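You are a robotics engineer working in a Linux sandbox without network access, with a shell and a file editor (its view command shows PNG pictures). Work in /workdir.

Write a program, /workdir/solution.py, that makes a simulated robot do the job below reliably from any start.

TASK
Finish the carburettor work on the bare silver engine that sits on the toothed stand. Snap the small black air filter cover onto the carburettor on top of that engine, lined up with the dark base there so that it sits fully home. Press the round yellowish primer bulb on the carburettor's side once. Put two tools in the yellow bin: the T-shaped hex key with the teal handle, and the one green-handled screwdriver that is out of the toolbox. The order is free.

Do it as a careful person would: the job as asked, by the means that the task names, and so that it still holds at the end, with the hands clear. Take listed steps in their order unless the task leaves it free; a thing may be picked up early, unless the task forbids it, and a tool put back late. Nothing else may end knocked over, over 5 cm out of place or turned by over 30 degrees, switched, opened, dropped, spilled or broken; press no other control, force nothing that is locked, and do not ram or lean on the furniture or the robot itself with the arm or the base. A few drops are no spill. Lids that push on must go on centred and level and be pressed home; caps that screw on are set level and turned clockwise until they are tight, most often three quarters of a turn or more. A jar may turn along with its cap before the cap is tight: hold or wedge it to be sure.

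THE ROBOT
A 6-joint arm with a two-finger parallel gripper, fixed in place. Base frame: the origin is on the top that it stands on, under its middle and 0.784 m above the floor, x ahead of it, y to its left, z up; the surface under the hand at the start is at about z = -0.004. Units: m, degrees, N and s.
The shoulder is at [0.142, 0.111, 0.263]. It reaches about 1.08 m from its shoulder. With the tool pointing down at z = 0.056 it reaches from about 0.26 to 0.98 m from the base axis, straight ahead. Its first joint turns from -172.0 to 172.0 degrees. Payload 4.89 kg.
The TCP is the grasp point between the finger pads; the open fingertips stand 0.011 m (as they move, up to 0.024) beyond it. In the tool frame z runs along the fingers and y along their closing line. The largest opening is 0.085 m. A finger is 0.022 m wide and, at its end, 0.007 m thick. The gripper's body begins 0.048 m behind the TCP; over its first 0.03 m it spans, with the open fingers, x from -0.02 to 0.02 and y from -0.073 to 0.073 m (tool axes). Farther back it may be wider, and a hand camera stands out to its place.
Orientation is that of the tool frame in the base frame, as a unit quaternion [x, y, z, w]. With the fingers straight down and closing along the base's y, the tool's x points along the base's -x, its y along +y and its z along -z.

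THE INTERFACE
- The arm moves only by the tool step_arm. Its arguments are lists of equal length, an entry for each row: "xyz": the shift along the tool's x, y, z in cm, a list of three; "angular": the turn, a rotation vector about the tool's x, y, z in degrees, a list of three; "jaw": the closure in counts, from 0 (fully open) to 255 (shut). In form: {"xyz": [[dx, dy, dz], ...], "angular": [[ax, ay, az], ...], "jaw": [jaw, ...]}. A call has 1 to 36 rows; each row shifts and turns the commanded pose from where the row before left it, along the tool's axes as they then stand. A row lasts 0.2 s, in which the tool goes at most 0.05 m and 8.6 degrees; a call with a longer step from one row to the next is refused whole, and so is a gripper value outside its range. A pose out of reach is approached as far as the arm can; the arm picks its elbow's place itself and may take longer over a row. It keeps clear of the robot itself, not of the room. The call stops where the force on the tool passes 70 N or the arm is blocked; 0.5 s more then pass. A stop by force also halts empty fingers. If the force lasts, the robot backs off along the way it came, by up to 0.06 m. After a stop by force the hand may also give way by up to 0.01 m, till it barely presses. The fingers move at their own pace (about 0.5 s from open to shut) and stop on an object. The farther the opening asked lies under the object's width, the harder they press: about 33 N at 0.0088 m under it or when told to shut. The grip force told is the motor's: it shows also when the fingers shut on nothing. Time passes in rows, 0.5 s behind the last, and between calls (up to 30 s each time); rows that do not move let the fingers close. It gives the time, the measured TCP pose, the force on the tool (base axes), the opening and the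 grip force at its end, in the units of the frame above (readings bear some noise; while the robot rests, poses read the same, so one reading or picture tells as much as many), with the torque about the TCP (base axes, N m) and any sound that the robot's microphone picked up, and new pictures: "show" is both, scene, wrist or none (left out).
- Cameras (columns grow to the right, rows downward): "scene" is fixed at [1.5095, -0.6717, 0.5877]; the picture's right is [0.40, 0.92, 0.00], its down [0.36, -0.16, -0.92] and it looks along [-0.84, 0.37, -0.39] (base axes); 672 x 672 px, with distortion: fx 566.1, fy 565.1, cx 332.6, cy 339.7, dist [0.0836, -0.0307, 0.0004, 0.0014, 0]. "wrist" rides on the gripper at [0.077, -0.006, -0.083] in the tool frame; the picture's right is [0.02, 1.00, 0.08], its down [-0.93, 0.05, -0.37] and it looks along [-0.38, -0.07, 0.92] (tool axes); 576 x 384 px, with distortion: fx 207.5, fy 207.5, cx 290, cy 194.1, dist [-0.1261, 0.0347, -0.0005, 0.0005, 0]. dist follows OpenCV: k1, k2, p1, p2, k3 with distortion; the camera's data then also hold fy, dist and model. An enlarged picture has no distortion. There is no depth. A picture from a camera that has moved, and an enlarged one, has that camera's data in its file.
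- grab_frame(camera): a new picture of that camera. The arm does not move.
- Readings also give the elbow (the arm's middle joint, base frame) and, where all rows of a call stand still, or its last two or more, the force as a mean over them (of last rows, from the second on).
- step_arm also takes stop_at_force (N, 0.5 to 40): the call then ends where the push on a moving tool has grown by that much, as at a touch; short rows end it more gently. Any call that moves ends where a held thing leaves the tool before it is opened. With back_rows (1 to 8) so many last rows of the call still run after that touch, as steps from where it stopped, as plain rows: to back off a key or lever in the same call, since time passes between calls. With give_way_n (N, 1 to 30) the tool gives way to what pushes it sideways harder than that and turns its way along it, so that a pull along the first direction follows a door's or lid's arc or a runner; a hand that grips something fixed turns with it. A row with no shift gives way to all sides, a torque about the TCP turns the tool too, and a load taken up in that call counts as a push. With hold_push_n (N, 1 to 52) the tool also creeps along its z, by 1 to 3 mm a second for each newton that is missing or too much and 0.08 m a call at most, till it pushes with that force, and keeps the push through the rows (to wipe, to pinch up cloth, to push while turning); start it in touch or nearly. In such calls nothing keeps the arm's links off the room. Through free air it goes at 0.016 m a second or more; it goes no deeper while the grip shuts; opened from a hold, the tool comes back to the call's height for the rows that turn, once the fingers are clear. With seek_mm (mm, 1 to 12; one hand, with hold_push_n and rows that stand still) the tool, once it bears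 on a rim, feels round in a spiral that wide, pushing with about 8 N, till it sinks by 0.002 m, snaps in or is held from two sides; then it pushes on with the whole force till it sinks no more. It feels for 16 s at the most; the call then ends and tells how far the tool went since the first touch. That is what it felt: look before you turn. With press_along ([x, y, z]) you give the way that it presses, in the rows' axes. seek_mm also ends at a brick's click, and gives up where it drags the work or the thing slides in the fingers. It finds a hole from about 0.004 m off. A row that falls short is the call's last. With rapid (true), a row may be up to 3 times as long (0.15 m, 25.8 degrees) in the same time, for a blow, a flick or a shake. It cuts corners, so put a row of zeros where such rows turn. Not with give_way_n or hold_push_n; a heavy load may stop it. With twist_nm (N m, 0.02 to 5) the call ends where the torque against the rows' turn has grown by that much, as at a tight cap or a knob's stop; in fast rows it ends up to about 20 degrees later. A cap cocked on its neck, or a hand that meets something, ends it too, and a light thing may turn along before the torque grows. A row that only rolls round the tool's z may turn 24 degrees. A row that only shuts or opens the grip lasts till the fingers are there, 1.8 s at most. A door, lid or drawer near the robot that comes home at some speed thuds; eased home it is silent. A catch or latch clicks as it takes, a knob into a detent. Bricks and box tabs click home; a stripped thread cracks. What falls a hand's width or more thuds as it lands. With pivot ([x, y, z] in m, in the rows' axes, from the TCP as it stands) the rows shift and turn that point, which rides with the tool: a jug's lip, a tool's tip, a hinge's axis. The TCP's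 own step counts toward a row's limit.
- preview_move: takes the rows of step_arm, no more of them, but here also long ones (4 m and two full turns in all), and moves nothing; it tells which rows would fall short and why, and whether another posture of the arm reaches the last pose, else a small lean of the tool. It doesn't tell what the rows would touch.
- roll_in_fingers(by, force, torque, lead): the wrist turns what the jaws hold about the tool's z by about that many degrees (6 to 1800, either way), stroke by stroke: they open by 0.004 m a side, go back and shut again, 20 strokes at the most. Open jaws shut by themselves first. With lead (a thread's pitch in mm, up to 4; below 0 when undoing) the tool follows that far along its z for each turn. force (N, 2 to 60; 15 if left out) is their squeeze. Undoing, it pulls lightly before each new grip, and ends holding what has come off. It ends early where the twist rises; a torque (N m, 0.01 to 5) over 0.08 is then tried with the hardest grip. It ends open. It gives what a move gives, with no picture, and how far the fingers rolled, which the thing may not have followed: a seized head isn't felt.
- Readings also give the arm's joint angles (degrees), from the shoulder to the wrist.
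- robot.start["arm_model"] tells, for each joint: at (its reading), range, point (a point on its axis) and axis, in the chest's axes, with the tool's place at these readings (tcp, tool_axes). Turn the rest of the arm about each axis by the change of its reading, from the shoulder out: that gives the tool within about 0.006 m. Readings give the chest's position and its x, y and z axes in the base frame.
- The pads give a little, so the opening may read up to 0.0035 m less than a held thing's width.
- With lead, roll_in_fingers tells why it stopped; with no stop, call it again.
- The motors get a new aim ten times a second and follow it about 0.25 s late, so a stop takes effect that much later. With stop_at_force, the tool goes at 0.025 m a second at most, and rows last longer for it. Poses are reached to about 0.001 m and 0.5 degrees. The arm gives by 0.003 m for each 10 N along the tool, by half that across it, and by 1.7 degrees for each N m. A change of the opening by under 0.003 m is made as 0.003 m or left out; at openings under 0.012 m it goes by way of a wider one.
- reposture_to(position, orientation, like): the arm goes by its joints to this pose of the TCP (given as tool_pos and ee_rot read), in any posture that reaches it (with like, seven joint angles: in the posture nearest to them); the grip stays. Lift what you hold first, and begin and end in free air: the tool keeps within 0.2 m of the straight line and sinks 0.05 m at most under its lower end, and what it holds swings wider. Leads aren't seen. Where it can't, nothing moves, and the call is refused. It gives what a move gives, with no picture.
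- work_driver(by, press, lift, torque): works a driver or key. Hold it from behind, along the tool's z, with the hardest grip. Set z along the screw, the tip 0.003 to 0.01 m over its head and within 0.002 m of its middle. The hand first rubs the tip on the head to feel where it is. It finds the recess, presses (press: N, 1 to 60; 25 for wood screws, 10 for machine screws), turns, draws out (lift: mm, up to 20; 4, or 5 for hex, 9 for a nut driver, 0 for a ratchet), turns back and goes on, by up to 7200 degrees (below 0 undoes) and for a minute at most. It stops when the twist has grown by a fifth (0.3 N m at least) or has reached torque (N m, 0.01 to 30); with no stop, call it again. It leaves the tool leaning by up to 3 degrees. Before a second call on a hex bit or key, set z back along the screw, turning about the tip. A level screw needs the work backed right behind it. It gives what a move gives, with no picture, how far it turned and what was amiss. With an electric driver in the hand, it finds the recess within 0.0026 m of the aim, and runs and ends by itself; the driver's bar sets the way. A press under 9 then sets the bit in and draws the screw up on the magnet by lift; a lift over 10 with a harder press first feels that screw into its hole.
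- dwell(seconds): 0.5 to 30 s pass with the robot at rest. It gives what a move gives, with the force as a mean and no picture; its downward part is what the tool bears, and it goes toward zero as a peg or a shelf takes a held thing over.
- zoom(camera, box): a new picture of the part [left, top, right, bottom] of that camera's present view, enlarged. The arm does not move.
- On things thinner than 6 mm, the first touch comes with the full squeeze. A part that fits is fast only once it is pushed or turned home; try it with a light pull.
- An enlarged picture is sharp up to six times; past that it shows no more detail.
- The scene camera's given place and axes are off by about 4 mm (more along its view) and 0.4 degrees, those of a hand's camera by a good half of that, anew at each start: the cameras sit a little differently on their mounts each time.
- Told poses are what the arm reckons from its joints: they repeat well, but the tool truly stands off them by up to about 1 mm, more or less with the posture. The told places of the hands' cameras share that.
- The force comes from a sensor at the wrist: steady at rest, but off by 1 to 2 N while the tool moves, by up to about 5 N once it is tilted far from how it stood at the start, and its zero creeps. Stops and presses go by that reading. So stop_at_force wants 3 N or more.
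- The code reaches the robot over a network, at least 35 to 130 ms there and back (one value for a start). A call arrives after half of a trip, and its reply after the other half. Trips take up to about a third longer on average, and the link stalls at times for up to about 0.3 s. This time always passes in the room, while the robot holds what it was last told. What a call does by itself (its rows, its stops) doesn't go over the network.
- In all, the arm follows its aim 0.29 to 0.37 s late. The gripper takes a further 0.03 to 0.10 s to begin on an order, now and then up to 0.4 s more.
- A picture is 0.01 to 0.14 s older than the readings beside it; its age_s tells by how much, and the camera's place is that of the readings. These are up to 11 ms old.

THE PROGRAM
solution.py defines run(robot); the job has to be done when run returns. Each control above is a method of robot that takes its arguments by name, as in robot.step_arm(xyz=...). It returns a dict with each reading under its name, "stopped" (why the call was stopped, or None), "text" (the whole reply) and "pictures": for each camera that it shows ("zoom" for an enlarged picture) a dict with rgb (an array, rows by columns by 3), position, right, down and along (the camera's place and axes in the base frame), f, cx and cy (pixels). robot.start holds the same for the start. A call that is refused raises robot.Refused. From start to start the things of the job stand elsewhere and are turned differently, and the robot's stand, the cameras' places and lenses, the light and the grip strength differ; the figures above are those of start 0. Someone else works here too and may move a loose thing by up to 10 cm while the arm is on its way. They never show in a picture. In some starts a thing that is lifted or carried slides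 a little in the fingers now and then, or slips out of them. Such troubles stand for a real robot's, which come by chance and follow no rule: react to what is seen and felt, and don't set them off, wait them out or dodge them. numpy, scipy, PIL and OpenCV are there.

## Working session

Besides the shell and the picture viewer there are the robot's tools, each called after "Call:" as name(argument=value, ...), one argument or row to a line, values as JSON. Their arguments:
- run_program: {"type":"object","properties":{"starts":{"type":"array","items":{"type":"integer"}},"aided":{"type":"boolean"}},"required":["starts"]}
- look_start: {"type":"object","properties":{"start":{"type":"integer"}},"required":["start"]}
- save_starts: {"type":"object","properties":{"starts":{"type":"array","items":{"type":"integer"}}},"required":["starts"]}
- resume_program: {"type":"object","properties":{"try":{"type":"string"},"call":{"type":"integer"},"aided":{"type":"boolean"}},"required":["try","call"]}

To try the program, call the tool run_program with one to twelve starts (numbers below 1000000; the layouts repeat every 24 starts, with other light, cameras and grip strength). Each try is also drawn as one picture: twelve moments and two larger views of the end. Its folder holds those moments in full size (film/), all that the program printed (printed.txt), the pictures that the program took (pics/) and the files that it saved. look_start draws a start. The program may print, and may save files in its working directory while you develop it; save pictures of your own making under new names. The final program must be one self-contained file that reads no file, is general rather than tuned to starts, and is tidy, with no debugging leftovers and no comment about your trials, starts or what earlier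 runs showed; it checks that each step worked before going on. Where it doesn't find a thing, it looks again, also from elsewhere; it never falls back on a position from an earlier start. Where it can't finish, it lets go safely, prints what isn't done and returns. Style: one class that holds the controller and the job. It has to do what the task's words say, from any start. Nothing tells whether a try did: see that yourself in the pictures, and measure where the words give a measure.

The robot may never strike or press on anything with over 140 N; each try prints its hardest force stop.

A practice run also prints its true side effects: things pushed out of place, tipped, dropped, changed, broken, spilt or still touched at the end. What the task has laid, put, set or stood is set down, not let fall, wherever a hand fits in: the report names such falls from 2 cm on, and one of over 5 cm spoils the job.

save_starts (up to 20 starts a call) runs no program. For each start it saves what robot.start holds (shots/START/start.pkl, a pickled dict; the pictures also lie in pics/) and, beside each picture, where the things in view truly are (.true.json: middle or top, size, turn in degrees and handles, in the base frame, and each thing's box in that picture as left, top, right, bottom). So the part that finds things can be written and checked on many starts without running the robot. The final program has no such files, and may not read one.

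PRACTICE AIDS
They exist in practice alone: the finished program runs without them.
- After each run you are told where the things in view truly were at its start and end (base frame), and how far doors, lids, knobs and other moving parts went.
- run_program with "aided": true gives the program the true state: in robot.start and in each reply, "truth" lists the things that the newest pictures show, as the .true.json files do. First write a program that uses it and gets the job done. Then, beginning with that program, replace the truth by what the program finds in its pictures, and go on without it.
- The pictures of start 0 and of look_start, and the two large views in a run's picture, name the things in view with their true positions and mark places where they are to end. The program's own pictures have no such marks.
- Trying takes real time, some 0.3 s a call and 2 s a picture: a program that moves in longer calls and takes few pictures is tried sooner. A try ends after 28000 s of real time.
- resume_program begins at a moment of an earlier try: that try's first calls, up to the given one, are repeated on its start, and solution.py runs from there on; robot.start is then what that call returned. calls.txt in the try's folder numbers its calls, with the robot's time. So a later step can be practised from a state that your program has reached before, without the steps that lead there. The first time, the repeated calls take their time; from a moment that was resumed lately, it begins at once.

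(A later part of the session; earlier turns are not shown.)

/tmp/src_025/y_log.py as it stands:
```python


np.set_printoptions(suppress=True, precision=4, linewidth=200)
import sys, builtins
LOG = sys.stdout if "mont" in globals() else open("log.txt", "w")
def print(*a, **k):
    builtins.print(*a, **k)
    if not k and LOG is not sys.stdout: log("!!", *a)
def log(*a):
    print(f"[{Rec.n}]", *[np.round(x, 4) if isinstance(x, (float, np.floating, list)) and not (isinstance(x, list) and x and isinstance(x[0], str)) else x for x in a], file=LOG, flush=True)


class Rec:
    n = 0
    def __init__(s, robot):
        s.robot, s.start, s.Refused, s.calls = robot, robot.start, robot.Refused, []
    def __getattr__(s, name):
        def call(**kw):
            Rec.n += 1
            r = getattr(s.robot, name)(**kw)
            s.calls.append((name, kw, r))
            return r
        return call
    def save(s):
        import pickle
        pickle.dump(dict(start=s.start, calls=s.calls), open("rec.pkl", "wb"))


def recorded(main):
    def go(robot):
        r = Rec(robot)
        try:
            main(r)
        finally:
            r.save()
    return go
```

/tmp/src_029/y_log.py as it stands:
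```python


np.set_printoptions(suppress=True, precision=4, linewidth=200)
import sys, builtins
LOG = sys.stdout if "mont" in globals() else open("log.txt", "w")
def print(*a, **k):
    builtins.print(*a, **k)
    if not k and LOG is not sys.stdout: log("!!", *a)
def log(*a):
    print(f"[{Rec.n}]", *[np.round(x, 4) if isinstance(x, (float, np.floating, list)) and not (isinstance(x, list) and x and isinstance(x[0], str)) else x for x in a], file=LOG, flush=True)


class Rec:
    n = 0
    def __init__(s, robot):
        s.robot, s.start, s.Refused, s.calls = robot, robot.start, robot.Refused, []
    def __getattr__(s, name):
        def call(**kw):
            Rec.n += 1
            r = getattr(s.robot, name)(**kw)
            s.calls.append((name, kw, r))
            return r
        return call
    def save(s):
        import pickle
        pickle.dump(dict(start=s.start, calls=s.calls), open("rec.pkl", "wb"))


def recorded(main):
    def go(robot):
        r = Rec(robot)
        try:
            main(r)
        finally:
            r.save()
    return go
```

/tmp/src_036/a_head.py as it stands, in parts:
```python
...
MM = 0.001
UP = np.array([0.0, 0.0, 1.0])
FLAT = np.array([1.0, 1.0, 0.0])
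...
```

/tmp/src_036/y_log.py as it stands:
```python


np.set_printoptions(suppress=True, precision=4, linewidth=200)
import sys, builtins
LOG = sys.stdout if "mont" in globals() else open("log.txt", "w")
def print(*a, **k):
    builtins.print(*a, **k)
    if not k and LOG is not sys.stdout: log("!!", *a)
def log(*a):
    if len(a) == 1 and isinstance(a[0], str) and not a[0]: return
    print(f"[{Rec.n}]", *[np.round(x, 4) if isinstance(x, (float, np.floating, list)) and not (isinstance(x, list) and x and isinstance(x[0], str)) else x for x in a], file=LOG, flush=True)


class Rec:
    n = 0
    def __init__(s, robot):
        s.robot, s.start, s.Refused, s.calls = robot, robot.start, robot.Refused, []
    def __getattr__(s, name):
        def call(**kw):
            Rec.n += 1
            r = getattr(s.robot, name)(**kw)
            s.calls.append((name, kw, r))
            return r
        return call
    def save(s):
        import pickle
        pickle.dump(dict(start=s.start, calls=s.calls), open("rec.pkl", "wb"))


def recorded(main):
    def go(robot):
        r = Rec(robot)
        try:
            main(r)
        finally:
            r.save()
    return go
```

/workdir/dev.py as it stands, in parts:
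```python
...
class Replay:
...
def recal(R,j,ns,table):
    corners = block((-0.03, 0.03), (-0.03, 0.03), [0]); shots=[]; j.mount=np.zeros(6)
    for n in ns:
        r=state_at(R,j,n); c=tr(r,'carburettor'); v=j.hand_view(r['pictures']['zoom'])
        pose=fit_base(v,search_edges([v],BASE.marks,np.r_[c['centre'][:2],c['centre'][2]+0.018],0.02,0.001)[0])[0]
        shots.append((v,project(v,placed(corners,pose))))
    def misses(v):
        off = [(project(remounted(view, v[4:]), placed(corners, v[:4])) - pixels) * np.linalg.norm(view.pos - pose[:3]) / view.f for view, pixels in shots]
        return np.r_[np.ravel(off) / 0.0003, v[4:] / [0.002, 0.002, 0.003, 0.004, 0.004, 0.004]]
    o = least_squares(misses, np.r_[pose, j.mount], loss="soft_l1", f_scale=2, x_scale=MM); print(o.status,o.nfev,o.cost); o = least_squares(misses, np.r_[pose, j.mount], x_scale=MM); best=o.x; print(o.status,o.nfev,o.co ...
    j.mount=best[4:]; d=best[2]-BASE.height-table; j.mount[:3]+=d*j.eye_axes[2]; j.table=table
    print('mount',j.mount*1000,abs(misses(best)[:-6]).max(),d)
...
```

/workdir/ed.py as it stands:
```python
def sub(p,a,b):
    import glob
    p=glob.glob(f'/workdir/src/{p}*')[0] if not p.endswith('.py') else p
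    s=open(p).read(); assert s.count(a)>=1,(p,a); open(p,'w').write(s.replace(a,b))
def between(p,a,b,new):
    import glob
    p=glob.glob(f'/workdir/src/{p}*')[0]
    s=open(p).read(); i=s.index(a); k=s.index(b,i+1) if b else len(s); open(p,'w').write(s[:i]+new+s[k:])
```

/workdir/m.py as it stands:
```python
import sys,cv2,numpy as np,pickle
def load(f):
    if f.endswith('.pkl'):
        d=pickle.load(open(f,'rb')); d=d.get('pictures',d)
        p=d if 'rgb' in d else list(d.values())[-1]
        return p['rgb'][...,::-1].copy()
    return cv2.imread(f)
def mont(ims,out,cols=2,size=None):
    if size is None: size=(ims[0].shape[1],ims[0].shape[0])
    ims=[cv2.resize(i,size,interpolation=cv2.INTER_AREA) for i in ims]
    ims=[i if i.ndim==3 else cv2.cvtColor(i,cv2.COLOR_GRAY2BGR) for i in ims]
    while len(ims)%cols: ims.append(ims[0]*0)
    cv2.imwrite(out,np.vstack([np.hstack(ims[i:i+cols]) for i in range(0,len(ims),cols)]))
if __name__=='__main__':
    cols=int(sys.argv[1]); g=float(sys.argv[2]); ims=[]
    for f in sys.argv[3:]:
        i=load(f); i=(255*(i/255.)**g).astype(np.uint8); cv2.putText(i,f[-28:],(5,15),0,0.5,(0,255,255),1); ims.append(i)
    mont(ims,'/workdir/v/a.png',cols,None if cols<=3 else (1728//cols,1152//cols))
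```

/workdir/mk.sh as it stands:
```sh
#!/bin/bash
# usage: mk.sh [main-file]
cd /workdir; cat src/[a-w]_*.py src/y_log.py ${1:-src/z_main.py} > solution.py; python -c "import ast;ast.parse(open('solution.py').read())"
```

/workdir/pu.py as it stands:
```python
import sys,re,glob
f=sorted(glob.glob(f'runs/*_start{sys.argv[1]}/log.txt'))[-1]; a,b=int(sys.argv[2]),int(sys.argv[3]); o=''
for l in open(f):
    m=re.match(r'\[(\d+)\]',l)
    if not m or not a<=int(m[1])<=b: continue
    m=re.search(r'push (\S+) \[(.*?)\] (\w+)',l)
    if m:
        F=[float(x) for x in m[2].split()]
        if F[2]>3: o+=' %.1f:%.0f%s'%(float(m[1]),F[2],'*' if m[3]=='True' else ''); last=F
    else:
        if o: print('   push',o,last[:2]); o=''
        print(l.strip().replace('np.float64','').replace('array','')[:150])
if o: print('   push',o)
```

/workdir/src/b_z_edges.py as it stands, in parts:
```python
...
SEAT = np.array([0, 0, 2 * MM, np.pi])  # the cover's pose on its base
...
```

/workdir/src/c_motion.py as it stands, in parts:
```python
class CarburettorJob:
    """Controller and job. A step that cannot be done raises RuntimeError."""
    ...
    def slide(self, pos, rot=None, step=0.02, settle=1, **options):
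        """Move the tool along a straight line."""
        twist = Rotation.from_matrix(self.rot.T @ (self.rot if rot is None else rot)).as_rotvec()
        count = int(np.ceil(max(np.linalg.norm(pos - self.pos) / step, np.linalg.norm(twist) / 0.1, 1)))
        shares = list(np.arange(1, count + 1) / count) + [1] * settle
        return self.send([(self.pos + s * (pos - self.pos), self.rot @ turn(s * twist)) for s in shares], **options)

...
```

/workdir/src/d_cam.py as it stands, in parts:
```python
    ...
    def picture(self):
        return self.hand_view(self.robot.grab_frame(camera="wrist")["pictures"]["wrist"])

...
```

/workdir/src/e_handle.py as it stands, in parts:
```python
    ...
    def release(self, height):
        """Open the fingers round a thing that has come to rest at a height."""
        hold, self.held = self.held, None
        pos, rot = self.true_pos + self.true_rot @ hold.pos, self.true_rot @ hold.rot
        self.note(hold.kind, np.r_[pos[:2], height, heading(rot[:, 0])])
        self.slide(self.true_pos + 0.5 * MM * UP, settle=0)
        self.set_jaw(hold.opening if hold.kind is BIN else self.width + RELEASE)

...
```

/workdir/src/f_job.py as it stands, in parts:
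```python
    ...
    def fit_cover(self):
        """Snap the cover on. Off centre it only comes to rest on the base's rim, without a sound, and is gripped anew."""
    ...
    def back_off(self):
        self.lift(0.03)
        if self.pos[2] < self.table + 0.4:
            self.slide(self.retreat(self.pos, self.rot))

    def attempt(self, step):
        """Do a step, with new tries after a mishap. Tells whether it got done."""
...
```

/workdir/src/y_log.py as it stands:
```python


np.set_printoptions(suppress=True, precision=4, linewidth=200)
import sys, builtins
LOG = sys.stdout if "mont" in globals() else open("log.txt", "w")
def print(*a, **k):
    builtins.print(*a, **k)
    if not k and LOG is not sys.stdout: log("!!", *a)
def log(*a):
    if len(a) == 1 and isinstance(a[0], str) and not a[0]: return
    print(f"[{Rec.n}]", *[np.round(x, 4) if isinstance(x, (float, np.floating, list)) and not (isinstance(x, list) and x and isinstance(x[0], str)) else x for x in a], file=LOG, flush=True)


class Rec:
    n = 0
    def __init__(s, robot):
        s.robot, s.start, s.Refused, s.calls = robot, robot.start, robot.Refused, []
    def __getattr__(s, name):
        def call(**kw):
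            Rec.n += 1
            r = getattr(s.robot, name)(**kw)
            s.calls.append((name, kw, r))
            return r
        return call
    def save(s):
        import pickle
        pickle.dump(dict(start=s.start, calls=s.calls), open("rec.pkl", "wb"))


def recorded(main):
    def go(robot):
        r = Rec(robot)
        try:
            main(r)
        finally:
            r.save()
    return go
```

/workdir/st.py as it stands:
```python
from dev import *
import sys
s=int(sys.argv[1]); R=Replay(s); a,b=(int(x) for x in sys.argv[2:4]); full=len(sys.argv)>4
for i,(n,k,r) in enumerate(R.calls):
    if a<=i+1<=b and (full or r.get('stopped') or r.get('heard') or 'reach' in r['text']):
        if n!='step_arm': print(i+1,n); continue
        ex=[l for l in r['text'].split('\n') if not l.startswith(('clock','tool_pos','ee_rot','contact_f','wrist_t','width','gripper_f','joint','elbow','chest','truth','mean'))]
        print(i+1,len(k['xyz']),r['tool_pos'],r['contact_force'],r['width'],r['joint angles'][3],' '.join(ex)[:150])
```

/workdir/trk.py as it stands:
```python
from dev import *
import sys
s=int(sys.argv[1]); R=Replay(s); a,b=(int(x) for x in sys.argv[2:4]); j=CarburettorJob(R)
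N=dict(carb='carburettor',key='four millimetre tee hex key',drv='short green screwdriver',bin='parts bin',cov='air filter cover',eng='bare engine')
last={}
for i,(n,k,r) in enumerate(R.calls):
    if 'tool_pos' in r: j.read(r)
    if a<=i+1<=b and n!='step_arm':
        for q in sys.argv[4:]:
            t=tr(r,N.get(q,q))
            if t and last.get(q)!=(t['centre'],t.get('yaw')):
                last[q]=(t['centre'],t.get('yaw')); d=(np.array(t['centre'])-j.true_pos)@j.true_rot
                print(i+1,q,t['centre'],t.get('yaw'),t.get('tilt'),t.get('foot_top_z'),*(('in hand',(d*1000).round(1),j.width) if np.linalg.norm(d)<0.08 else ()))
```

```bash
cd /workdir && for s in 12 58; do echo == $s; python pu.py $s 0 2000 | sed -n '/plan air/,$p' | cut -c1-130;  python trk.py $s 40 400 cov carb | cut -c1-150; done; python st.py 12 60 125 | cut -c1-150
```

```text
== 12
[51] plan air filter cover 0.4707 ((0.47068426064554114), ([-0.    ,  0.0099,  0.0212]), ([ 0.    , -0.2079, -0.9781]))
[53] air filter cover [ 0.8417 -0.0245 -0.008   5.4541] 0.923 0.8659
[61] gripped air filter cover 0.0624 [-0.67 -1.02  0.53] 34.3 [0.0001 0.0002 0.0008]
[62] forced [0.0052 0.0052 0.    ]
   push  9.0:14 9.0:18 8.9:23 [-3.65, 4.17]
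[75] air filter cover [ 0.8502 -0.2211  0.2819  1.7649] [0.5292 1.2893]
[75] cover off [ 5.476  -7.1252  0.    ] -0.8841
[75] plan air filter cover 0.1439 ((0.1439317435479116), ([-0.    ,  0.008 ,  0.0193]), ([ 0., -0., -1.]))
[77] air filter cover [ 0.8504 -0.2203  0.2819  1.7431] [0.9221 0.9219]
[84] gripped air filter cover 0.0631 [ 0.32 -0.64  0.17] 34.4 [0.0003 0.0002 0.0002]
[85] forced [0. 0. 0.]
   push  5.9:5 [-0.91, 0.65]
[96] air filter cover [ 0.8442 -0.2237  0.2819  8.0891] [1.2461 1.2457]
[96] cover off [ 4.1551 -0.6815  0.    ] 1.4684
[96] plan air filter cover 0.1099 ((0.10987550609493703), ([0.    , 0.008 , 0.0193]), ([-0.,  0., -1.]))
[98] air filter cover [ 0.8452 -0.2229  0.2819  8.0939] [1.1469 1.1468]
[106] gripped air filter cover 0.0617 [-0.25 -0.33  0.29] 34.9 [ 0.0005 -0.0003  0.0006]
[107] forced [-0.  0.  0.]
   push  3.6:6 3.4:9 3.4:13 2.0:16 1.8:20 1.1:24* [-2.99, 1.72]
[121] !! True
46 cov [0.84, -0.024, 0.005] -48.0 0 [-0.008, 0.019]
46 carb [0.849, -0.231, 0.261] -78.0 0 [0.243, 0.28]
75 cov [0.85, -0.22, 0.293] 101.0 1 [0.28, 0.307]
96 cov [0.844, -0.223, 0.293] 104.0 1 [0.279, 0.307]
96 carb [0.849, -0.232, 0.261] -77.0 0 [0.243, 0.28]
123 cov [0.844, -0.227, 0.295] 103.0 0 [0.282, 0.309]
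123 carb [0.849, -0.231, 0.261] -82.0 0 [0.243, 0.28]
== 58
[54] plan air filter cover 1.5159 ((1.5159239229929273), ([-0.    ,  0.0061,  0.0212]), ([ 0.    ,  0.2079, -0.9781]))
[56] air filter cover [ 0.5511 -0.4594 -0.0014  4.8617] 1.2741 0.8754
[64] gripped air filter cover 0.0607 [-0.51 -0.57 -0.05] 31.4 [-0.0006  0.0004  0.0006]
[66] !! Trying again: the air filter cover slipped out of the fingers.
[71] base [ 0.4165 -0.604   0.2868  4.1618] 1.4654
[71] cover off [1375.4157 -328.9858 1000.    ] 48.2127
[76] air filter cover [ 0.6024 -0.4361 -0.0014  4.3024] 1.1625 0.9197
[76] plan air filter cover inf None
[76] !! Trying again: no way to slide the air filter cover.
[80] base [ 0.4165 -0.6041  0.2866  4.1607] 1.4616
[80] cover off [1375.7668 -327.5144 1000.    ] 48.2127
[85] air filter cover [ 0.602  -0.4361 -0.0014  4.3142] 1.0236 1.085
[85] plan air filter cover inf None
[85] shift air filter cover [-0.      0.0125  0.0504] 0.1337 [ 0.0964 -0.0405 -0.9945] by [-0.2364  0.0417  0.    ] 1.1499
[95] drag from [0.0004 0.0005 0.0007] [-0.7   0.11  4.71]
[96] drag to [-0.0004 -0.0011  0.0009] [3.6 0.5 6.4]
[103] air filter cover [ 0.364  -0.3961 -0.0014  4.2853] 1.3448 1.3218
[103] plan air filter cover 0.0 ((0.0), ([-0.    ,  0.008 ,  0.0193]), ([ 0., -0., -1.]))
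[105] air filter cover [ 0.3629 -0.3958 -0.0014  4.2866] 1.1517 0.9428
[112] gripped air filter cover 0.0625 [ 0.26  0.05 -0.64] 30.6 [0.0001 0.0001 0.0003]
[113] forced [0.0107 0.0015 0.    ]
   push  -1.8:5 -1.9:10 -1.9:14 -1.9:20 -2.1:24 [-1.04, 4.58]
[131] air filter cover [ 0.4242 -0.6004  0.2886  0.9345] [0.3265 1.1331]
[131] cover off [ 7.1367 -4.6765  0.    ] -4.8392
[131] plan air filter cover 0.2444 ((0.2443626979772852), ([-0.    ,  0.008 ,  0.0193]), ([ 0., -0., -1.]))
[133] air filter cover [ 0.4228 -0.6     0.2886  0.9677] [0.8528 0.8261]
[141] gripped air filter cover 0.0616 [ 0.44  0.17 -1.44] 30.4 [-0.0002  0.0007  0.0003]
[142] forced [-0.  0.  0.]
   push  3.3:5 [0.22, 1.3]
[154] air filter cover [ 0.4172 -0.6038  0.2886  7.2887] [1.1954 1.1952]
[154] cover off [ 0.6293 -0.5093  0.    ] -0.7776
   push  9.1:6 8.9:12 7.9:15* 7.8:21* [-1.99, 3.86]
[163] !! True
49 cov [0.553, -0.459, 0.012] -82.0 0 [-0.002, 0.025]
49 carb [0.419, -0.61, 0.268] -122.0 0 [0.249, 0.286]
73 cov [0.603, -0.436, 0.012] -114.0 0 [-0.002, 0.025]
100 cov [0.365, -0.396, 0.012] -115.0 0 [-0.002, 0.025]
131 cov [0.425, -0.601, 0.3] 55.0 1 [0.286, 0.314]
154 cov [0.418, -0.605, 0.303] 57.0 0 [0.29, 0.317]
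154 carb [0.419, -0.611, 0.268] -122.0 0 [0.249, 0.286]
165 cov [0.418, -0.605, 0.302] 57.0 0 [0.289, 0.316]
118 3 [0.8359, -0.2294, 0.3024] [-3.0, 0.7, 23.4] 0.0617 45.3 heard: snap
```

```bash
cd /workdir && python st.py 12 106 123 full | cut -c1-150; python - <<'EOF'
from dev import *
ims=[]
for s,ns in ((12,(96,123)),(44,(120,)),(13,(116,))):
    R=Replay(s)
    for n in ns:
        P=R.calls[n-1][2]['pictures']; im=list(P.values())[0]['rgb'][...,::-1]
        if 'wrist' in P: im=im[100:340,170:410]
        im=cv2.resize((255*(im/255.)**0.6).astype(np.uint8),(700,700),interpolation=cv2.INTER_CUBIC); cv2.putText(im,f'{s}:{n}',(5,25),0,0.8,(0,255,255),2); ims.append(im)
mont(ims,'v/a.png',2,(600,600))
R=Replay(12)
for n in (46,96,123):
    print([(t['name'][:14],t['centre'],t.get('yaw'),t.get('tilt')) for t in R.calls[n-1][2]['truth'] if any(k in t['name'] for k in ('carb','intake','bare','filter'))])
EOF
```

```text
106 2 [0.8379, -0.2251, 0.3019] [-0.3, -0.4, 0.4] 0.0617 45.3 
107 1 [0.8376, -0.2251, 0.3092] [0.1, -0.4, -0.2] 0.0617 44.3 
108 4 [0.8363, -0.2279, 0.3069] [-0.2, -0.5, 0.0] 0.0617 44.9 
109 4 [0.8363, -0.2293, 0.3091] [0.0, -0.7, 0.0] 0.0617 44.4 
110 4 [0.8363, -0.2293, 0.3091] [0.0, -0.6, -0.3] 0.0617 44.4 
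111 3 [0.8364, -0.2292, 0.307] [0.4, -0.4, 0.2] 0.0617 44.7 
112 3 [0.8364, -0.2294, 0.3052] [0.3, -0.6, 1.6] 0.0617 44.9 
113 3 [0.8364, -0.2294, 0.3049] [-0.3, -0.3, 5.6] 0.0617 45.0 
114 3 [0.8364, -0.2295, 0.3047] [-0.3, -0.7, 9.2] 0.0617 45.0 
115 3 [0.8367, -0.2294, 0.3047] [-0.7, -0.3, 13.0] 0.0617 45.1 
116 3 [0.8365, -0.2296, 0.3033] [-2.0, -0.4, 16.4] 0.0617 45.2 
117 3 [0.8364, -0.2296, 0.3031] [-1.8, 0.0, 20.3] 0.0617 45.3 
118 3 [0.8359, -0.2294, 0.3024] [-3.0, 0.7, 23.4] 0.0617 45.3 heard: snap
119 1 [0.8361, -0.2291, 0.3034] [5.6, -4.9, 5.5] 0.0617 45.7 
120 1 [0.8363, -0.2292, 0.3037] [-0.5, -0.6, 0.6] 0.0744 45.3 
121 4 [0.8354, -0.2271, 0.3704] [-0.2, -0.5, -0.1] 0.0744 34.6 
122 2 [0.8354, -0.2274, 0.4006] [-0.1, -0.5, -0.3] 0.0744 27.1 
123 grab_frame
[('carburettor', [0.849, -0.231, 0.261], -78.0, 0), ('right carburet', [0.877, -0.243, 0.258], -78.0, 0), ('left carburett', [0.85, -0.231, 0.258], -78.0, 0), ('intake block', [0.863, -0.237, 0.233], -78.0, 0), ('bare engine', [0.84, -0.231, 0.197], -78.0, 0), ('air filter cov', [0.84, -0.024, 0.005], -48.0, 0)]
[('carburettor', [0.849, -0.232, 0.261], -77.0, 0), ('air filter cov', [0.844, -0.223, 0.293], 104.0, 1), ('right carburet', [0.877, -0.243, 0.258], -77.0, 0), ('intake block', [0.863, -0.238, 0.233], -77.0, 0), ('bare engine', [0.84, -0.231, 0.197], -78.0, 0)]
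[('carburettor', [0.849, -0.231, 0.261], -82.0, 0), ('air filter cov', [0.844, -0.227, 0.295], 103.0, 0), ('right carburet', [0.876, -0.243, 0.258], -80.0, 0), ('intake block', [0.863, -0.237, 0.233], -80.0, 0), ('bare engine', [0.84, -0.231, 0.197], -78.0, 0)]
```

View /workdir/v/a.png

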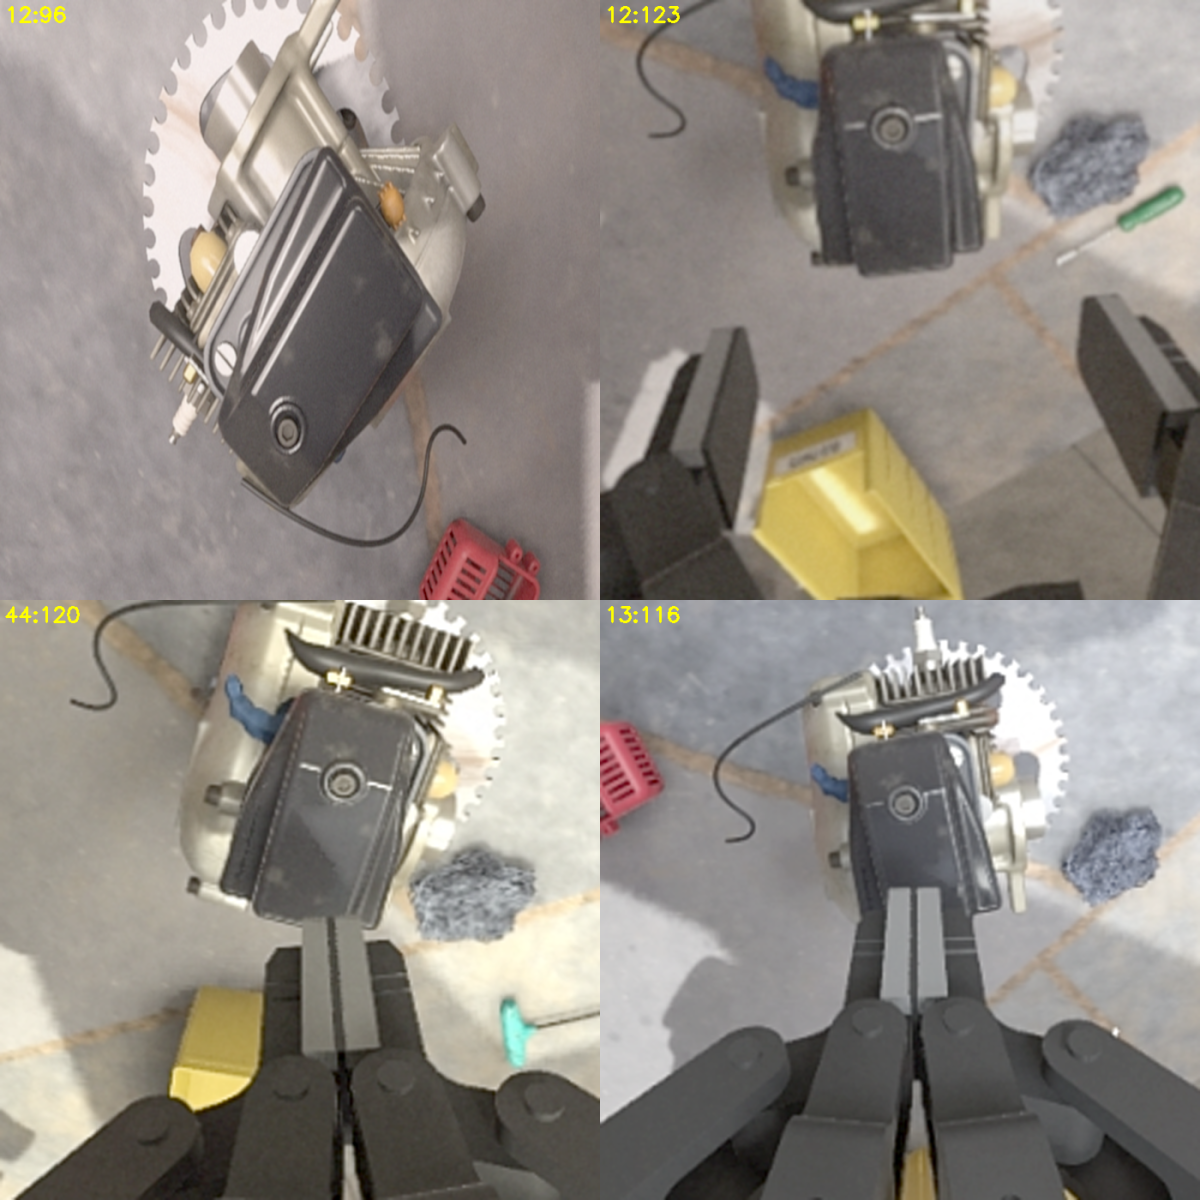

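```bash
cd /workdir && python - <<'EOF'
from ed import *
sub('e_', "self.slide(self.true_pos + 0.5 * MM * UP, settle=0)", "self.slide(self.pos * FLAT + (self.true_pos[2] + 0.5 * MM) * UP, settle=0)")
EOF
cp x2.py x3.py; cat > x2.py <<'EOF'
@recorded
def run(robot):
    j = CarburettorJob(robot)
    SEAT[3] = 0
    j.attempt(j.get_bearings)
    try: j.fit_cover()
    except RuntimeError as e: print(e)
    print(j.snapped); j.back_off()
    j.picture()
EOF
./mk.sh x2.py; grep -l "snap" runs/00*/printed.txt runs/01*/printed.txt | head; ls runs | head -40 | tr '\n' ' '
```

```text
runs/006_start0/printed.txt
runs/007_start0/printed.txt
runs/008_start0/printed.txt
003_start0 004_start0 005_start0 006_start0 007_start0 008_start0 009_start0 011_start0 012_start0 012_start13 013_start1 013_start10 013_start16 013_start18 013_start2 013_start20 013_start21 013_start22 013_start23 013_start3 013_start5 013_start8 014_start16 015_start16 016_start0 016_start13 016_start16 016_start18 017_start18 018_start0 018_start1 018_start2 018_start3 018_start4 018_start5 019_start0 019_start2 019_start4 019_start6 019_start7 
```

Call:
run_program(
  starts=[55],
  aided=true,
)

```text
start 55: the program ran to its end; ended at 103 s after 69 calls; force stops 0; side effects: none; picture: runs/039_start55/film.png
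truly, at the start (base frame, m): carburettor middle [0.472, -0.214, 0.266], turned 56.0 degrees; primer bulb middle [0.484, -0.173, 0.262], slid to -0.0 (shut 0.0, open 0.006); four millimetre tee hex key middle [0.665, 0.074, 0.005], turned -136.0 degrees; parts bin middle [0.734, -0.668, 0.062], turned -159.0 degrees; short green screwdriver middle [0.867, -0.185, 0.004], turned 21.0 degrees; choke lever middle [0.501, -0.238, 0.275], turned to 0.0 degrees (shut 0.0, open 40.0); intake block middle [0.467, -0.199, 0.237], turned 56.0 degrees; starter cup middle [0.492, -0.228, 0.198], turned to 0.0 degrees (shut 0.0, open 360.0); bare engine middle [0.478, -0.22, 0.201], turned 56.0 degrees; sprocket engine stand middle [0.477, -0.205, 0.066], turned 91.0 degrees; stop switch wire middle [0.395, -0.278, 0.208]; ignition lead middle [0.583, 0.199, 0.127]; spark plug boot middle [0.615, 0.229, 0.149], turned 111.0 degrees; spare engine spark plug middle [0.616, 0.235, 0.129], turned 111.0 degrees; oily cotton rag middle [0.687, -0.148, 0.01]; spare engine cover screw middle [0.585, 0.273, 0.134], turned 111.0 degrees
truly, at the end (base frame, m): carburettor middle [0.472, -0.214, 0.266], turned 56.0 degrees; primer bulb middle [0.484, -0.173, 0.262], slid to -0.0 (shut 0.0, open 0.006); four millimetre tee hex key middle [0.665, 0.074, 0.005], turned -136.0 degrees; parts bin middle [0.734, -0.668, 0.062], turned -159.0 degrees; short green screwdriver middle [0.867, -0.185, 0.004], turned 21.0 degrees; stop switch wire middle [0.395, -0.278, 0.208]; bare engine middle [0.478, -0.22, 0.201], turned 56.0 degrees; intake block middle [0.467, -0.199, 0.237], turned 56.0 degrees; choke lever middle [0.501, -0.238, 0.275], turned to 0.0 degrees (shut 0.0, open 40.0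); throttle lever middle [0.452, -0.178, 0.262], turned to -0.0 degrees (shut 0.0, open 60.0); starter cup middle [0.492, -0.228, 0.198], turned to 0.0 degrees (shut 0.0, open 360.0); spark plug middle [0.412, -0.154, 0.186], turned 56.0 degrees; air filter cover middle [0.278, -0.35, 0.01], turned 100.0 degrees; slotted cylinder cover middle [0.246, -0.459, 0.022], turned 73.0 degrees; sprocket engine stand middle [0.477, -0.205, 0.066], turned 91.0 degrees; red engine cover screw middle [0.174, -0.558, 0.131], turned 33.0 degrees
truly, parts that move: primer bulb slides from 0 (shut) to 6 (open) mm: -0 at the start, -0 to -0 on the way, -0 at the end; choke lever turns from 0 (shut) to 40 (open) degrees: 0 at the start, 0 to 0 on the way, 0 at the end; starter cup turns from 0 (shut) to 360 (open) degrees: 0 at the start, 0 to 0 on the way, 0 at the end; throttle lever turns from 0 (shut) to 60 (open) degrees: -0 at the start, -0 to -0 on the way, -0 at the end; teal pliers handle turns from 0 (shut) to 32 (open) degrees: -0 at the start, -0 to -0 on the way, -0 at the end
the air filter cover slipped out of the fingers
False
```

```bash
cd /workdir && python pu.py 55 0 2000 | sed -n '/plan air/,$p' | cut -c1-130; python st.py 55 58 69 full | cut -c1-150; cat runs/00[5-9]_start0/printed.txt | cut -c1-140 | head -30; cat > x2.py <<'EOF'
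@recorded
def run(robot):
    j = CarburettorJob(robot)
    SEAT[3] = 0
    j.attempt(j.get_bearings)
    for i in range(4):
        try: j.fit_cover(); break
        except RuntimeError as e:
            print(e); j.back_off()
            if "not snapped" in str(e): break
    print(j.snapped); j.back_off()
    j.picture()
EOF
./mk.sh x2.py
```

```text
[55] plan air filter cover 0.0 ((0.0), ([-0.    ,  0.008 ,  0.0193]), ([ 0., -0., -1.]))
[57] air filter cover [ 0.3259 -0.3569 -0.0039  1.5382] 0.9432 0.8583
[65] gripped air filter cover 0.0628 [ 0.03 -0.33  0.69] 31.9 [-0.0009 -0.0004 -0.0002]
[66] !! the air filter cover slipped out of the fingers
[66] !! False
58 3 [0.3177, -0.3578, 0.0865] [0.1, -0.7, 0.6] 0.0744 133.0 
59 16 [0.3176, -0.3576, 0.0162] [-0.2, -0.2, 0.8] 0.0744 134.0 
60 1 [0.3176, -0.3576, 0.0162] [-0.5, -0.5, 0.6] 0.0653 134.0 
61 4 [0.3176, -0.3576, 0.0162] [0.0, -0.2, 1.0] 0.0653 134.0 
62 4 [0.3185, -0.3568, 0.0151] [-0.2, -0.5, 0.7] 0.0653 134.1 
63 4 [0.3171, -0.3572, 0.0152] [0.0, -0.3, 0.9] 0.0653 134.2 
64 1 [0.317, -0.3571, 0.0152] [0.2, -0.4, 0.7] 0.0628 134.2 
65 2 [0.317, -0.3571, 0.0152] [-0.5, -0.4, 0.7] 0.0628 134.2 
66 4 [0.3177, -0.356, 0.085] [0.0, -0.3, -0.3] 0.004 133.3 stopped in row 4: the held thing left the tool; the commanded pose is now the measured one
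67 2 [0.3177, -0.3559, 0.1153] [0.3, -0.2, -0.3] 0.0 132.3 
68 9 [0.3175, -0.3555, 0.2551] [-0.1, -0.3, -0.2] 0.0 122.4 
69 grab_frame
move [ 0.2661 -0.385   0.416 ] [ 0.2654 -0.3851  0.4155] F [0.4, 0.5, -0.2] T [-0.06, 0.07, -0.01] w 0.0552 0.1 None []
still [ 0.2659 -0.3847  0.4157] F [0.6, 0.5, -0.2] T [-0.06, 0.08, -0.01] w 0.0552 0.1 None ['mean force: [0.58, 0.61, -0.18]']
still [ 0.2659 -0.3847  0.4157] F [0.7, 0.6, -0.2] T [-0.08, 0.09, 0.0] w 0.0552 0.1 None ['mean force: [0.61, 0.61, -0.18]']
still [ 0.2659 -0.3847  0.4157] F [0.6, 0.7, -0.2] T [-0.08, 0.08, 0.0] w 0.0552 0.0 None ['mean force: [0.58, 0.61, -0.17]']
move [ 0.2661 -0.385   0.096 ] [ 0.2653 -0.384   0.0954] F [0.0, 0.1, 0.4] T [-0.02, -0.02, 0.02] w 0.0552 0.1 None []
move [ 0.2661 -0.385   0.056 ] [ 0.2662 -0.3849  0.0566] F [-0.7, -0.2, 0.4] T [0.03, -0.11, 0.01] w 0.0552 0.0 None []
    carburettor [0.447, -0.259, 0.265] 48.0 0 [0.247, 0.284] None
    air filter cover [0.276, -0.386, 0.009] 84.0 0 [-0.004, 0.023] None
move [ 0.2661 -0.385   0.016 ] [ 0.2661 -0.3852  0.0294] F [0.0, 0.3, 1.4] T [0.02, -0.03, 0.01] w 0.0555 0.2 stopped in row 9: the force on
still [ 0.2661 -0.3852  0.0294] F [-0.3, 0.3, 1.1] T [0.03, -0.06, 0.02] w 0.0555 0.7 None ['mean force: [-0.03, 0.34, 1.15]']
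still [ 0.2661 -0.3852  0.0294] F [0.0, 0.5, 1.2] T [0.02, -0.02, 0.01] w 0.0555 0.3 None ['mean force: [-0.08, 0.53, 0.97]']
    carburettor [0.447, -0.259, 0.265] 48.0 0 [0.247, 0.284] None
    air filter cover [0.276, -0.386, 0.009] 84.0 0 [-0.004, 0.023] None
move [ 0.2661 -0.3852  0.0334] [ 0.2661 -0.3849  0.0338] F [0.3, 0.3, -0.3] T [-0.03, 0.02, 0.0] w 0.0552 0.0 None []
still [ 0.2666 -0.3857  0.0394] F [-0.3, 0.3, 3.2] T [0.02, -0.13, 0.02] w 0.036 32.7 stopped in row 1: the force on the tool passed its lim
    carburettor [0.447, -0.259, 0.265] 48.0 0 [0.247, 0.284] None
    air filter cover [0.276, -0.387, 0.009] 84.0 0 [-0.004, 0.023] None
    carburettor [0.447, -0.259, 0.265] 48.0 0 [0.247, 0.284] None
    air filter cover [0.276, -0.387, 0.009] 84.0 0 [-0.004, 0.023] None
move [ 0.2661 -0.385   0.096 ] [ 0.2661 -0.3848  0.0967] F [0.1, 0.5, -0.9] T [-0.07, 0.01, -0.01] w 0.036 32.9 None ['stops so far: 1, the 
move [ 0.2661 -0.385   0.376 ] [ 0.2662 -0.3839  0.3763] F [0.1, 0.3, -0.6] T [-0.02, 0.01, -0.01] w 0.036 32.9 None ['stops so far: 1, the 
    carburettor [0.447, -0.259, 0.265] 48.0 0 [0.247, 0.284] None
    air filter cover [0.276, -0.385, 0.346] 84.0 0 [0.332, 0.36] None
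    carburettor [0.447, -0.259, 0.265] 48.0 0 [0.247, 0.284] None
    air filter cover [0.276, -0.385, 0.346] 84.0 0 [0.332, 0.36] None
move [ 0.4399 -0.2584  0.384 ] [ 0.4412 -0.2592  0.3833] F [-0.1, 0.1, -0.3] T [0.0, -0.01, 0.0] w 0.036 32.6 None ['stops so far: 1, the ha
move [ 0.4399 -0.2584  0.339 ] [ 0.4387 -0.2584  0.3387] F [0.1, 0.7, -0.1] T [-0.09, 0.01, 0.02] w 0.036 32.7 None ['stops so far: 1, the h
    carburettor [0.447, -0.259, 0.265] 48.0 0 [0.247, 0.284] None
    air filter cover [0.446, -0.265, 0.308] 49.0 0 [0.294, 0.322] None
    carburettor [0.447, -0.259, 0.265] 48.0 0 [0.247, 0.284] None
```

Call:
run_program(
  starts=[57],
  aided=true,
)

```text
start 57: the program ran to its end; ended at 119 s after 79 calls; force stops 0; side effects: none; picture: runs/040_start57/film.png
truly, at the start (base frame, m): carburettor middle [0.52, -0.189, 0.266], turned 57.0 degrees; primer bulb middle [0.531, -0.149, 0.263], slid to -0.0 (shut 0.0, open 0.006); four millimetre tee hex key middle [0.791, 0.285, 0.005], turned 177.0 degrees; parts bin middle [0.819, -0.438, 0.055], turned 159.0 degrees; short green screwdriver middle [0.875, -0.051, 0.005], turned -68.0 degrees; left carburettor screw middle [0.519, -0.189, 0.263], turned 57.0 degrees; right carburettor screw middle [0.509, -0.162, 0.263], turned 57.0 degrees; throttle lever middle [0.499, -0.154, 0.263], turned to -0.0 degrees (shut 0.0, open 60.0); intake block middle [0.514, -0.175, 0.238], turned 57.0 degrees; stop switch wire middle [0.444, -0.255, 0.209]; bare engine middle [0.526, -0.196, 0.202], turned 57.0 degrees; starter cup middle [0.541, -0.202, 0.199], turned to 0.0 degrees (shut 0.0, open 360.0); spark plug middle [0.459, -0.131, 0.187], turned 57.0 degrees; sprocket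 engine stand middle [0.524, -0.18, 0.067], turned 92.0 degrees
truly, at the end (base frame, m): carburettor middle [0.521, -0.19, 0.266], turned 58.0 degrees; primer bulb middle [0.532, -0.149, 0.263], slid to -0.0 (shut 0.0, open 0.006); four millimetre tee hex key middle [0.791, 0.285, 0.005], turned 177.0 degrees; parts bin middle [0.819, -0.438, 0.055], turned 159.0 degrees; short green screwdriver middle [0.875, -0.051, 0.005], turned -68.0 degrees; air filter cover middle [0.522, -0.196, 0.3], turned 56.0 degrees; throttle lever middle [0.499, -0.155, 0.263], turned to -0.0 degrees (shut 0.0, open 60.0); intake block middle [0.514, -0.175, 0.238], turned 57.0 degrees; starter cup middle [0.541, -0.202, 0.199], turned to 0.0 degrees (shut 0.0, open 360.0); bare engine middle [0.526, -0.196, 0.202], turned 57.0 degrees; stop switch wire middle [0.444, -0.255, 0.209]; spark plug middle [0.459, -0.131, 0.187], turned 57.0 degrees; sprocket engine stand middle [0.524, -0.18, 0.067], turned 92.0 degrees
truly, parts that move: primer bulb slides from 0 (shut) to 6 (open) mm: -0 at the start, -0 to -0 on the way, -0 at the end; throttle lever turns from 0 (shut) to 60 (open) degrees: -0 at the start, -0 to -0 on the way, -0 at the end; starter cup turns from 0 (shut) to 360 (open) degrees: 0 at the start, 0 to 0 on the way, 0 at the end; choke lever turns from 0 (shut) to 40 (open) degrees: 0 at the start, 0 to 0 on the way, 0 at the end; teal pliers handle turns from 0 (shut) to 32 (open) degrees: -0 at the start, -0 to -0 on the way, -0 at the end
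True
```

```bash
cd /workdir && for r in 006 007 008 009; do echo == $r; grep -n -A3 "snap" runs/${r}_start0/printed.txt | grep -v "carburettor \[" | cut -c1-120 | head -24; done; python pu.py 57 0 2000 | sed -n '/plan air/,$p' | cut -c1-130; python - <<'EOF'
from dev import *
ims=[]
R=Replay(57)
ns=[i+1 for i,c in enumerate(R.calls) if c[0] in('zoom','grab_frame')]
print(ns[-8:])
for s,n in ((57,ns[-1]),(12,123),(57,ns[-6]),(57,ns[-3])):
    R=Replay(s)
    P=R.calls[n-1][2]['pictures']; im=list(P.values())[0]['rgb'][...,::-1]
    if 'wrist' in P: im=im[100:260,210:370]
    h=min(im.shape[:2]); im=im[(im.shape[0]-h)//2:][:h,(im.shape[1]-h)//2:][:,:h]
    im=cv2.resize((255*(im/255.)**0.6).astype(np.uint8),(700,700),interpolation=cv2.INTER_CUBIC); cv2.putText(im,f'{s}:{n}',(5,25),0,0.8,(0,255,255),2); ims.append(im)
mont(ims,'v/a.png',2,(600,600))
EOF
```

```text
== 006
7:still [ 0.4394 -0.2592  0.3294] F [-3.4, 3.0, 24.9] T [0.16, 0.02, 0.03] w 0.036 32.3 None ['mean force: [-2.88, 2.71,
9-    air filter cover [0.447, -0.266, 0.299] 49.0 0 [0.285, 0.313] None
10-still [ 0.4394 -0.2594  0.3292] F [-4.5, 2.3, 46.4] T [0.17, 0.01, 0.07] w 0.036 32.5 None ['mean force: [-4.7, 2.86,
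== 007
15:still [ 0.4558 -0.2728  0.3294] F [-3.3, 0.6, 24.3] T [0.35, 0.19, 0.02] w 0.036 32.8 None ['mean force: [-2.12, 0.93
17-    air filter cover [0.449, -0.267, 0.299] -132.0 1 [0.285, 0.313] None
18-still [ 0.456  -0.2733  0.329 ] F [-3.7, 2.0, 47.2] T [0.48, 0.21, 0.01] w 0.036 33.0 None ['mean force: [-3.04, 1.89
== 008
1:(0, 0, 90) z 0.3305 0.3293 snap pop F [-4.3, 1.0, 33.3] [0.46, 0.21, 0.07] rel [-4.4589 -4.0148 34.    ] 91.0 1 carb [
2:(0, 0, 20) z 0.3308 0.3295 snap pop F [-4.4, 2.1, 33.1] [0.23, 0.05, 0.04] rel [-5.202  -4.6839 34.    ] 20.0 0 carb [
3:(0, 0, 10) z 0.3308 0.3293 snap pop F [-4.6, 4.3, 33.8] [0.26, 0.1, 0.04] rel [-5.1195 -4.774  34.    ] 11.0 0 carb [0
4:(0, 0, 5) z 0.3306 0.3293 snap pop F [-2.9, 1.9, 35.6] [0.22, 0.08, 0.05] rel [-4.3881 -4.092  34.    ] 5.0 0 carb [0.
5:(2, 0, 0) z 0.3307 0.3295 snap pop F [-6.4, -0.6, 33.8] [0.13, 0.18, 0.05] rel [-3.7061 -4.8233 34.    ] 0.0 0 carb [0
6-(4, 0, 0) z 0.3275 0.3271 None None F [-1.8, 2.2, 33.8] [-0.03, 0.2, 0.0] rel [-0.8794 -4.9221 32.    ] 0.0 0 carb [0.
7:(-2, 0, 0) z 0.3307 0.3293 snap pop F [2.4, 2.3, 33.4] [0.27, -0.01, 0.0] rel [-4.3881 -4.092  34.    ] 0.0 1 carb [0.
8-(-4, 0, 0) z 0.3281 0.3273 None None F [-5.9, 1.4, 33.0] [0.25, -0.02, 0.2] rel [-9.3102 -3.2126 32.    ] 0.0 1 carb [
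9-(0, 2, 0) z 0.3272 0.3271 None None F [-2.4, 4.4, 33.9] [0.06, -0.1, 0.04] rel [-3.6074 -1.9966 32.    ] -1.0 0 carb [
10-(0, 4, 0) z 0.3271 0.3272 None None F [-5.0, 5.7, 34.2] [0.1, 0.04, 0.05] rel [-4.9714 -0.5339 32.    ] 0.0 0 carb [0
11:(0, -2, 0) z 0.3308 0.3296 snap pop F [-4.6, 4.3, 35.2] [0.22, 0.1, 0.07] rel [-5.1195 -4.774  34.    ] -1.0 1 carb [
12-(0, -4, 0) z 0.3273 0.3271 None None F [-4.3, 2.7, 34.6] [0.19, 0.25, 0.06] rel [-4.4868 -6.9187 32.    ] 0.0 1 carb 
13:(0, 0, 0) z 0.3307 0.3293 snap pop F [-3.9, 2.6, 36.3] [0.18, 0.07, 0.04] rel [-4.3881 -4.092  34.    ] 0.0 0 carb [0
15-    air filter cover [0.777, -0.393, 0.562] 66.0 95 [0.52, 0.604] None
== 009
[53] plan air filter cover 0.0 ((0.0), ([-0.    ,  0.008 ,  0.0193]), ([ 0., -0., -1.]))
[55] air filter cover [ 0.383  -0.3483 -0.0027  1.6204] 1.0657 0.9541
[63] gripped air filter cover 0.0619 [-0.13 -0.15  0.57] 29.8 [-0.0006 -0.0002  0.001 ]
   push  2.5:5 2.3:9 0.8:12 0.2:17* 0.2:22* [-4.68, 2.93]
[77] !! True
[33, 35, 48, 50, 52, 53, 55, 79]
```

View /workdir/v/a.png

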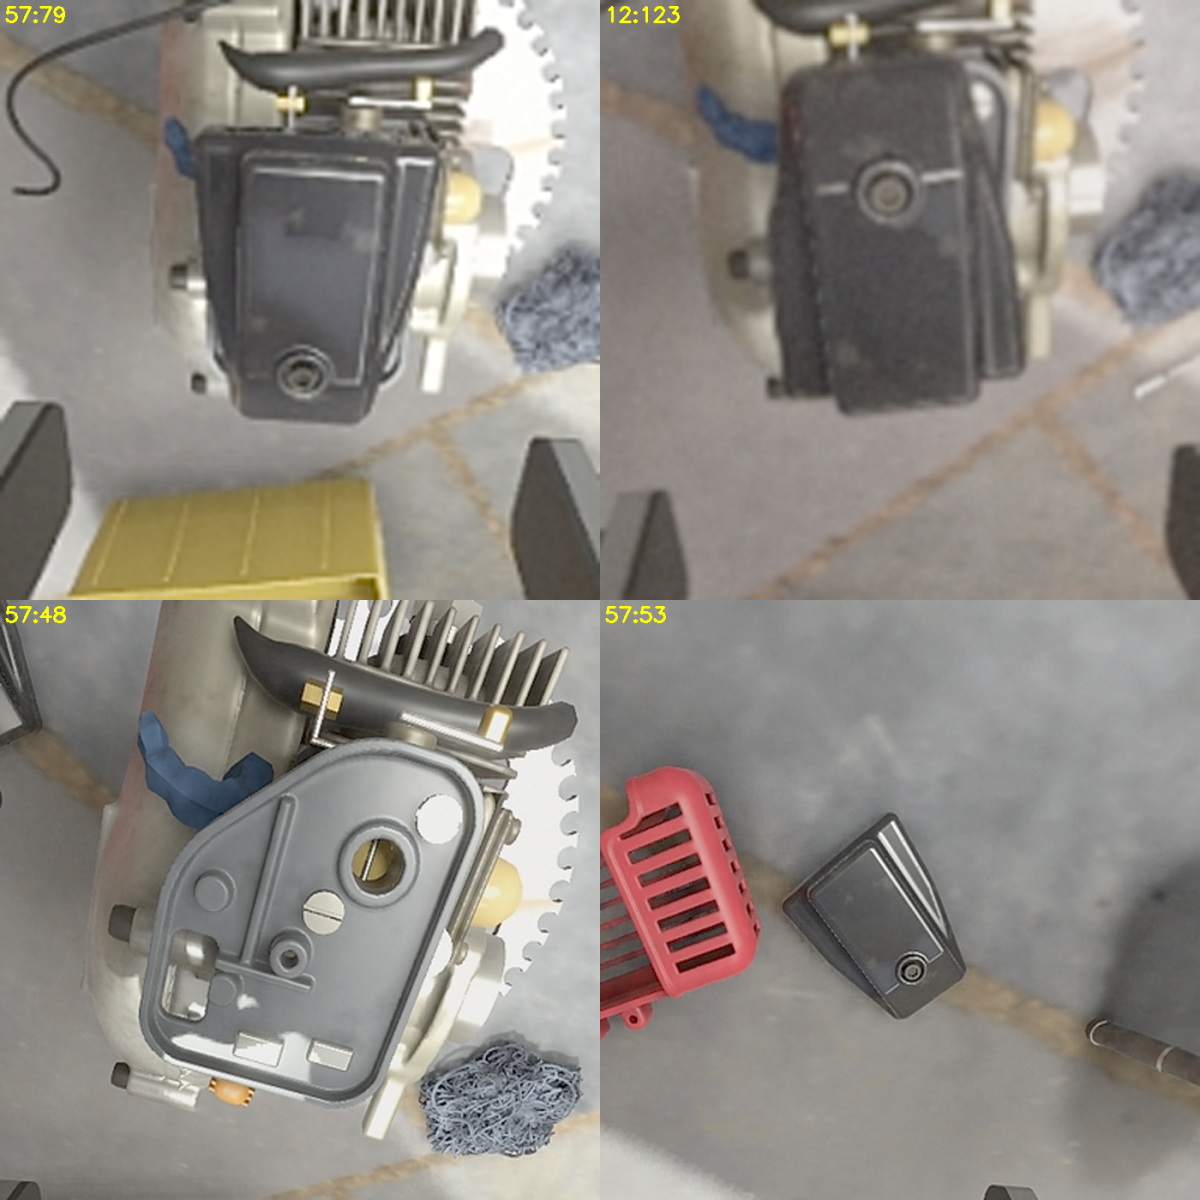

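```bash
cd /workdir && ls start0/pics shots | head -40 | tr '\n' ' '; python - <<'EOF'
import json,glob
seen=set()
for f in sorted(glob.glob('shots/*/pics/*.true.json'))+glob.glob('start0/pics/*.json'):
    d=json.load(open(f))
    L=d if isinstance(d,list) else d.get('things',[])
    if isinstance(d,dict) and tuple(d) not in seen: seen.add(tuple(d)); print(f,list(d))
    for t in L:
        if t['name'] not in seen:
            seen.add(t['name'])
            if any(k in t['name'] for k in ('carb','filter')): print(t)
print(sorted(x for x in seen if isinstance(x,str)))
EOF
```

```text
shots: 0 1 10 11 12 13 14 15 16 17 18 19 2 20 21 22 23 24 25 3 34 4 42 47 48 5 6 7 8 9  start0/pics: 000_scene.json 000_scene.png 000_wrist.json 000_wrist.png shots/0/pics/000_scene.true.json ['time_s', 'things']
{'name': 'carburettor', 'centre': [0.447, -0.259, 0.265], 'size': [0.069, 0.089, 0.037], 'yaw': 48.0, 'tilt': 0, 'foot_top_z': [0.247, 0.284], 'box': [288, 251, 332, 275]}
{'name': 'right carburettor screw', 'centre': [0.44, -0.23, 0.262], 'size': [0.009, 0.009, 0.045], 'yaw': 48.0, 'tilt': 0, 'foot_top_z': [0.239, 0.284]}
{'name': 'left carburettor screw', 'centre': [0.447, -0.259, 0.262], 'size': [0.009, 0.009, 0.045], 'yaw': 48.0, 'tilt': 0, 'foot_top_z': [0.239, 0.284]}
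start0/pics/000_wrist.json ['position', 'right', 'down', 'along', 'f', 'cx', 'cy', 'fy', 'dist', 'model', 'age_s']
['bare engine', 'carburettor', 'choke lever', 'engine cover', 'four millimetre tee hex key', 'ignition lead', 'intake block', 'left carburettor screw', 'parts bin', 'primer bulb', 'red engine', 'red engine cover screw', 'red stop wire', 'right carburettor screw', 'second engine cover', 'short green screwdriver', 'spare engine cover screw', 'spare engine spark plug', 'spare red engine', 'spark plug', 'spark plug boot', 'sprocket engine stand', 'starter cup', 'stop switch wire', 'throttle lever', 'tin lid', 'wire brush']
```

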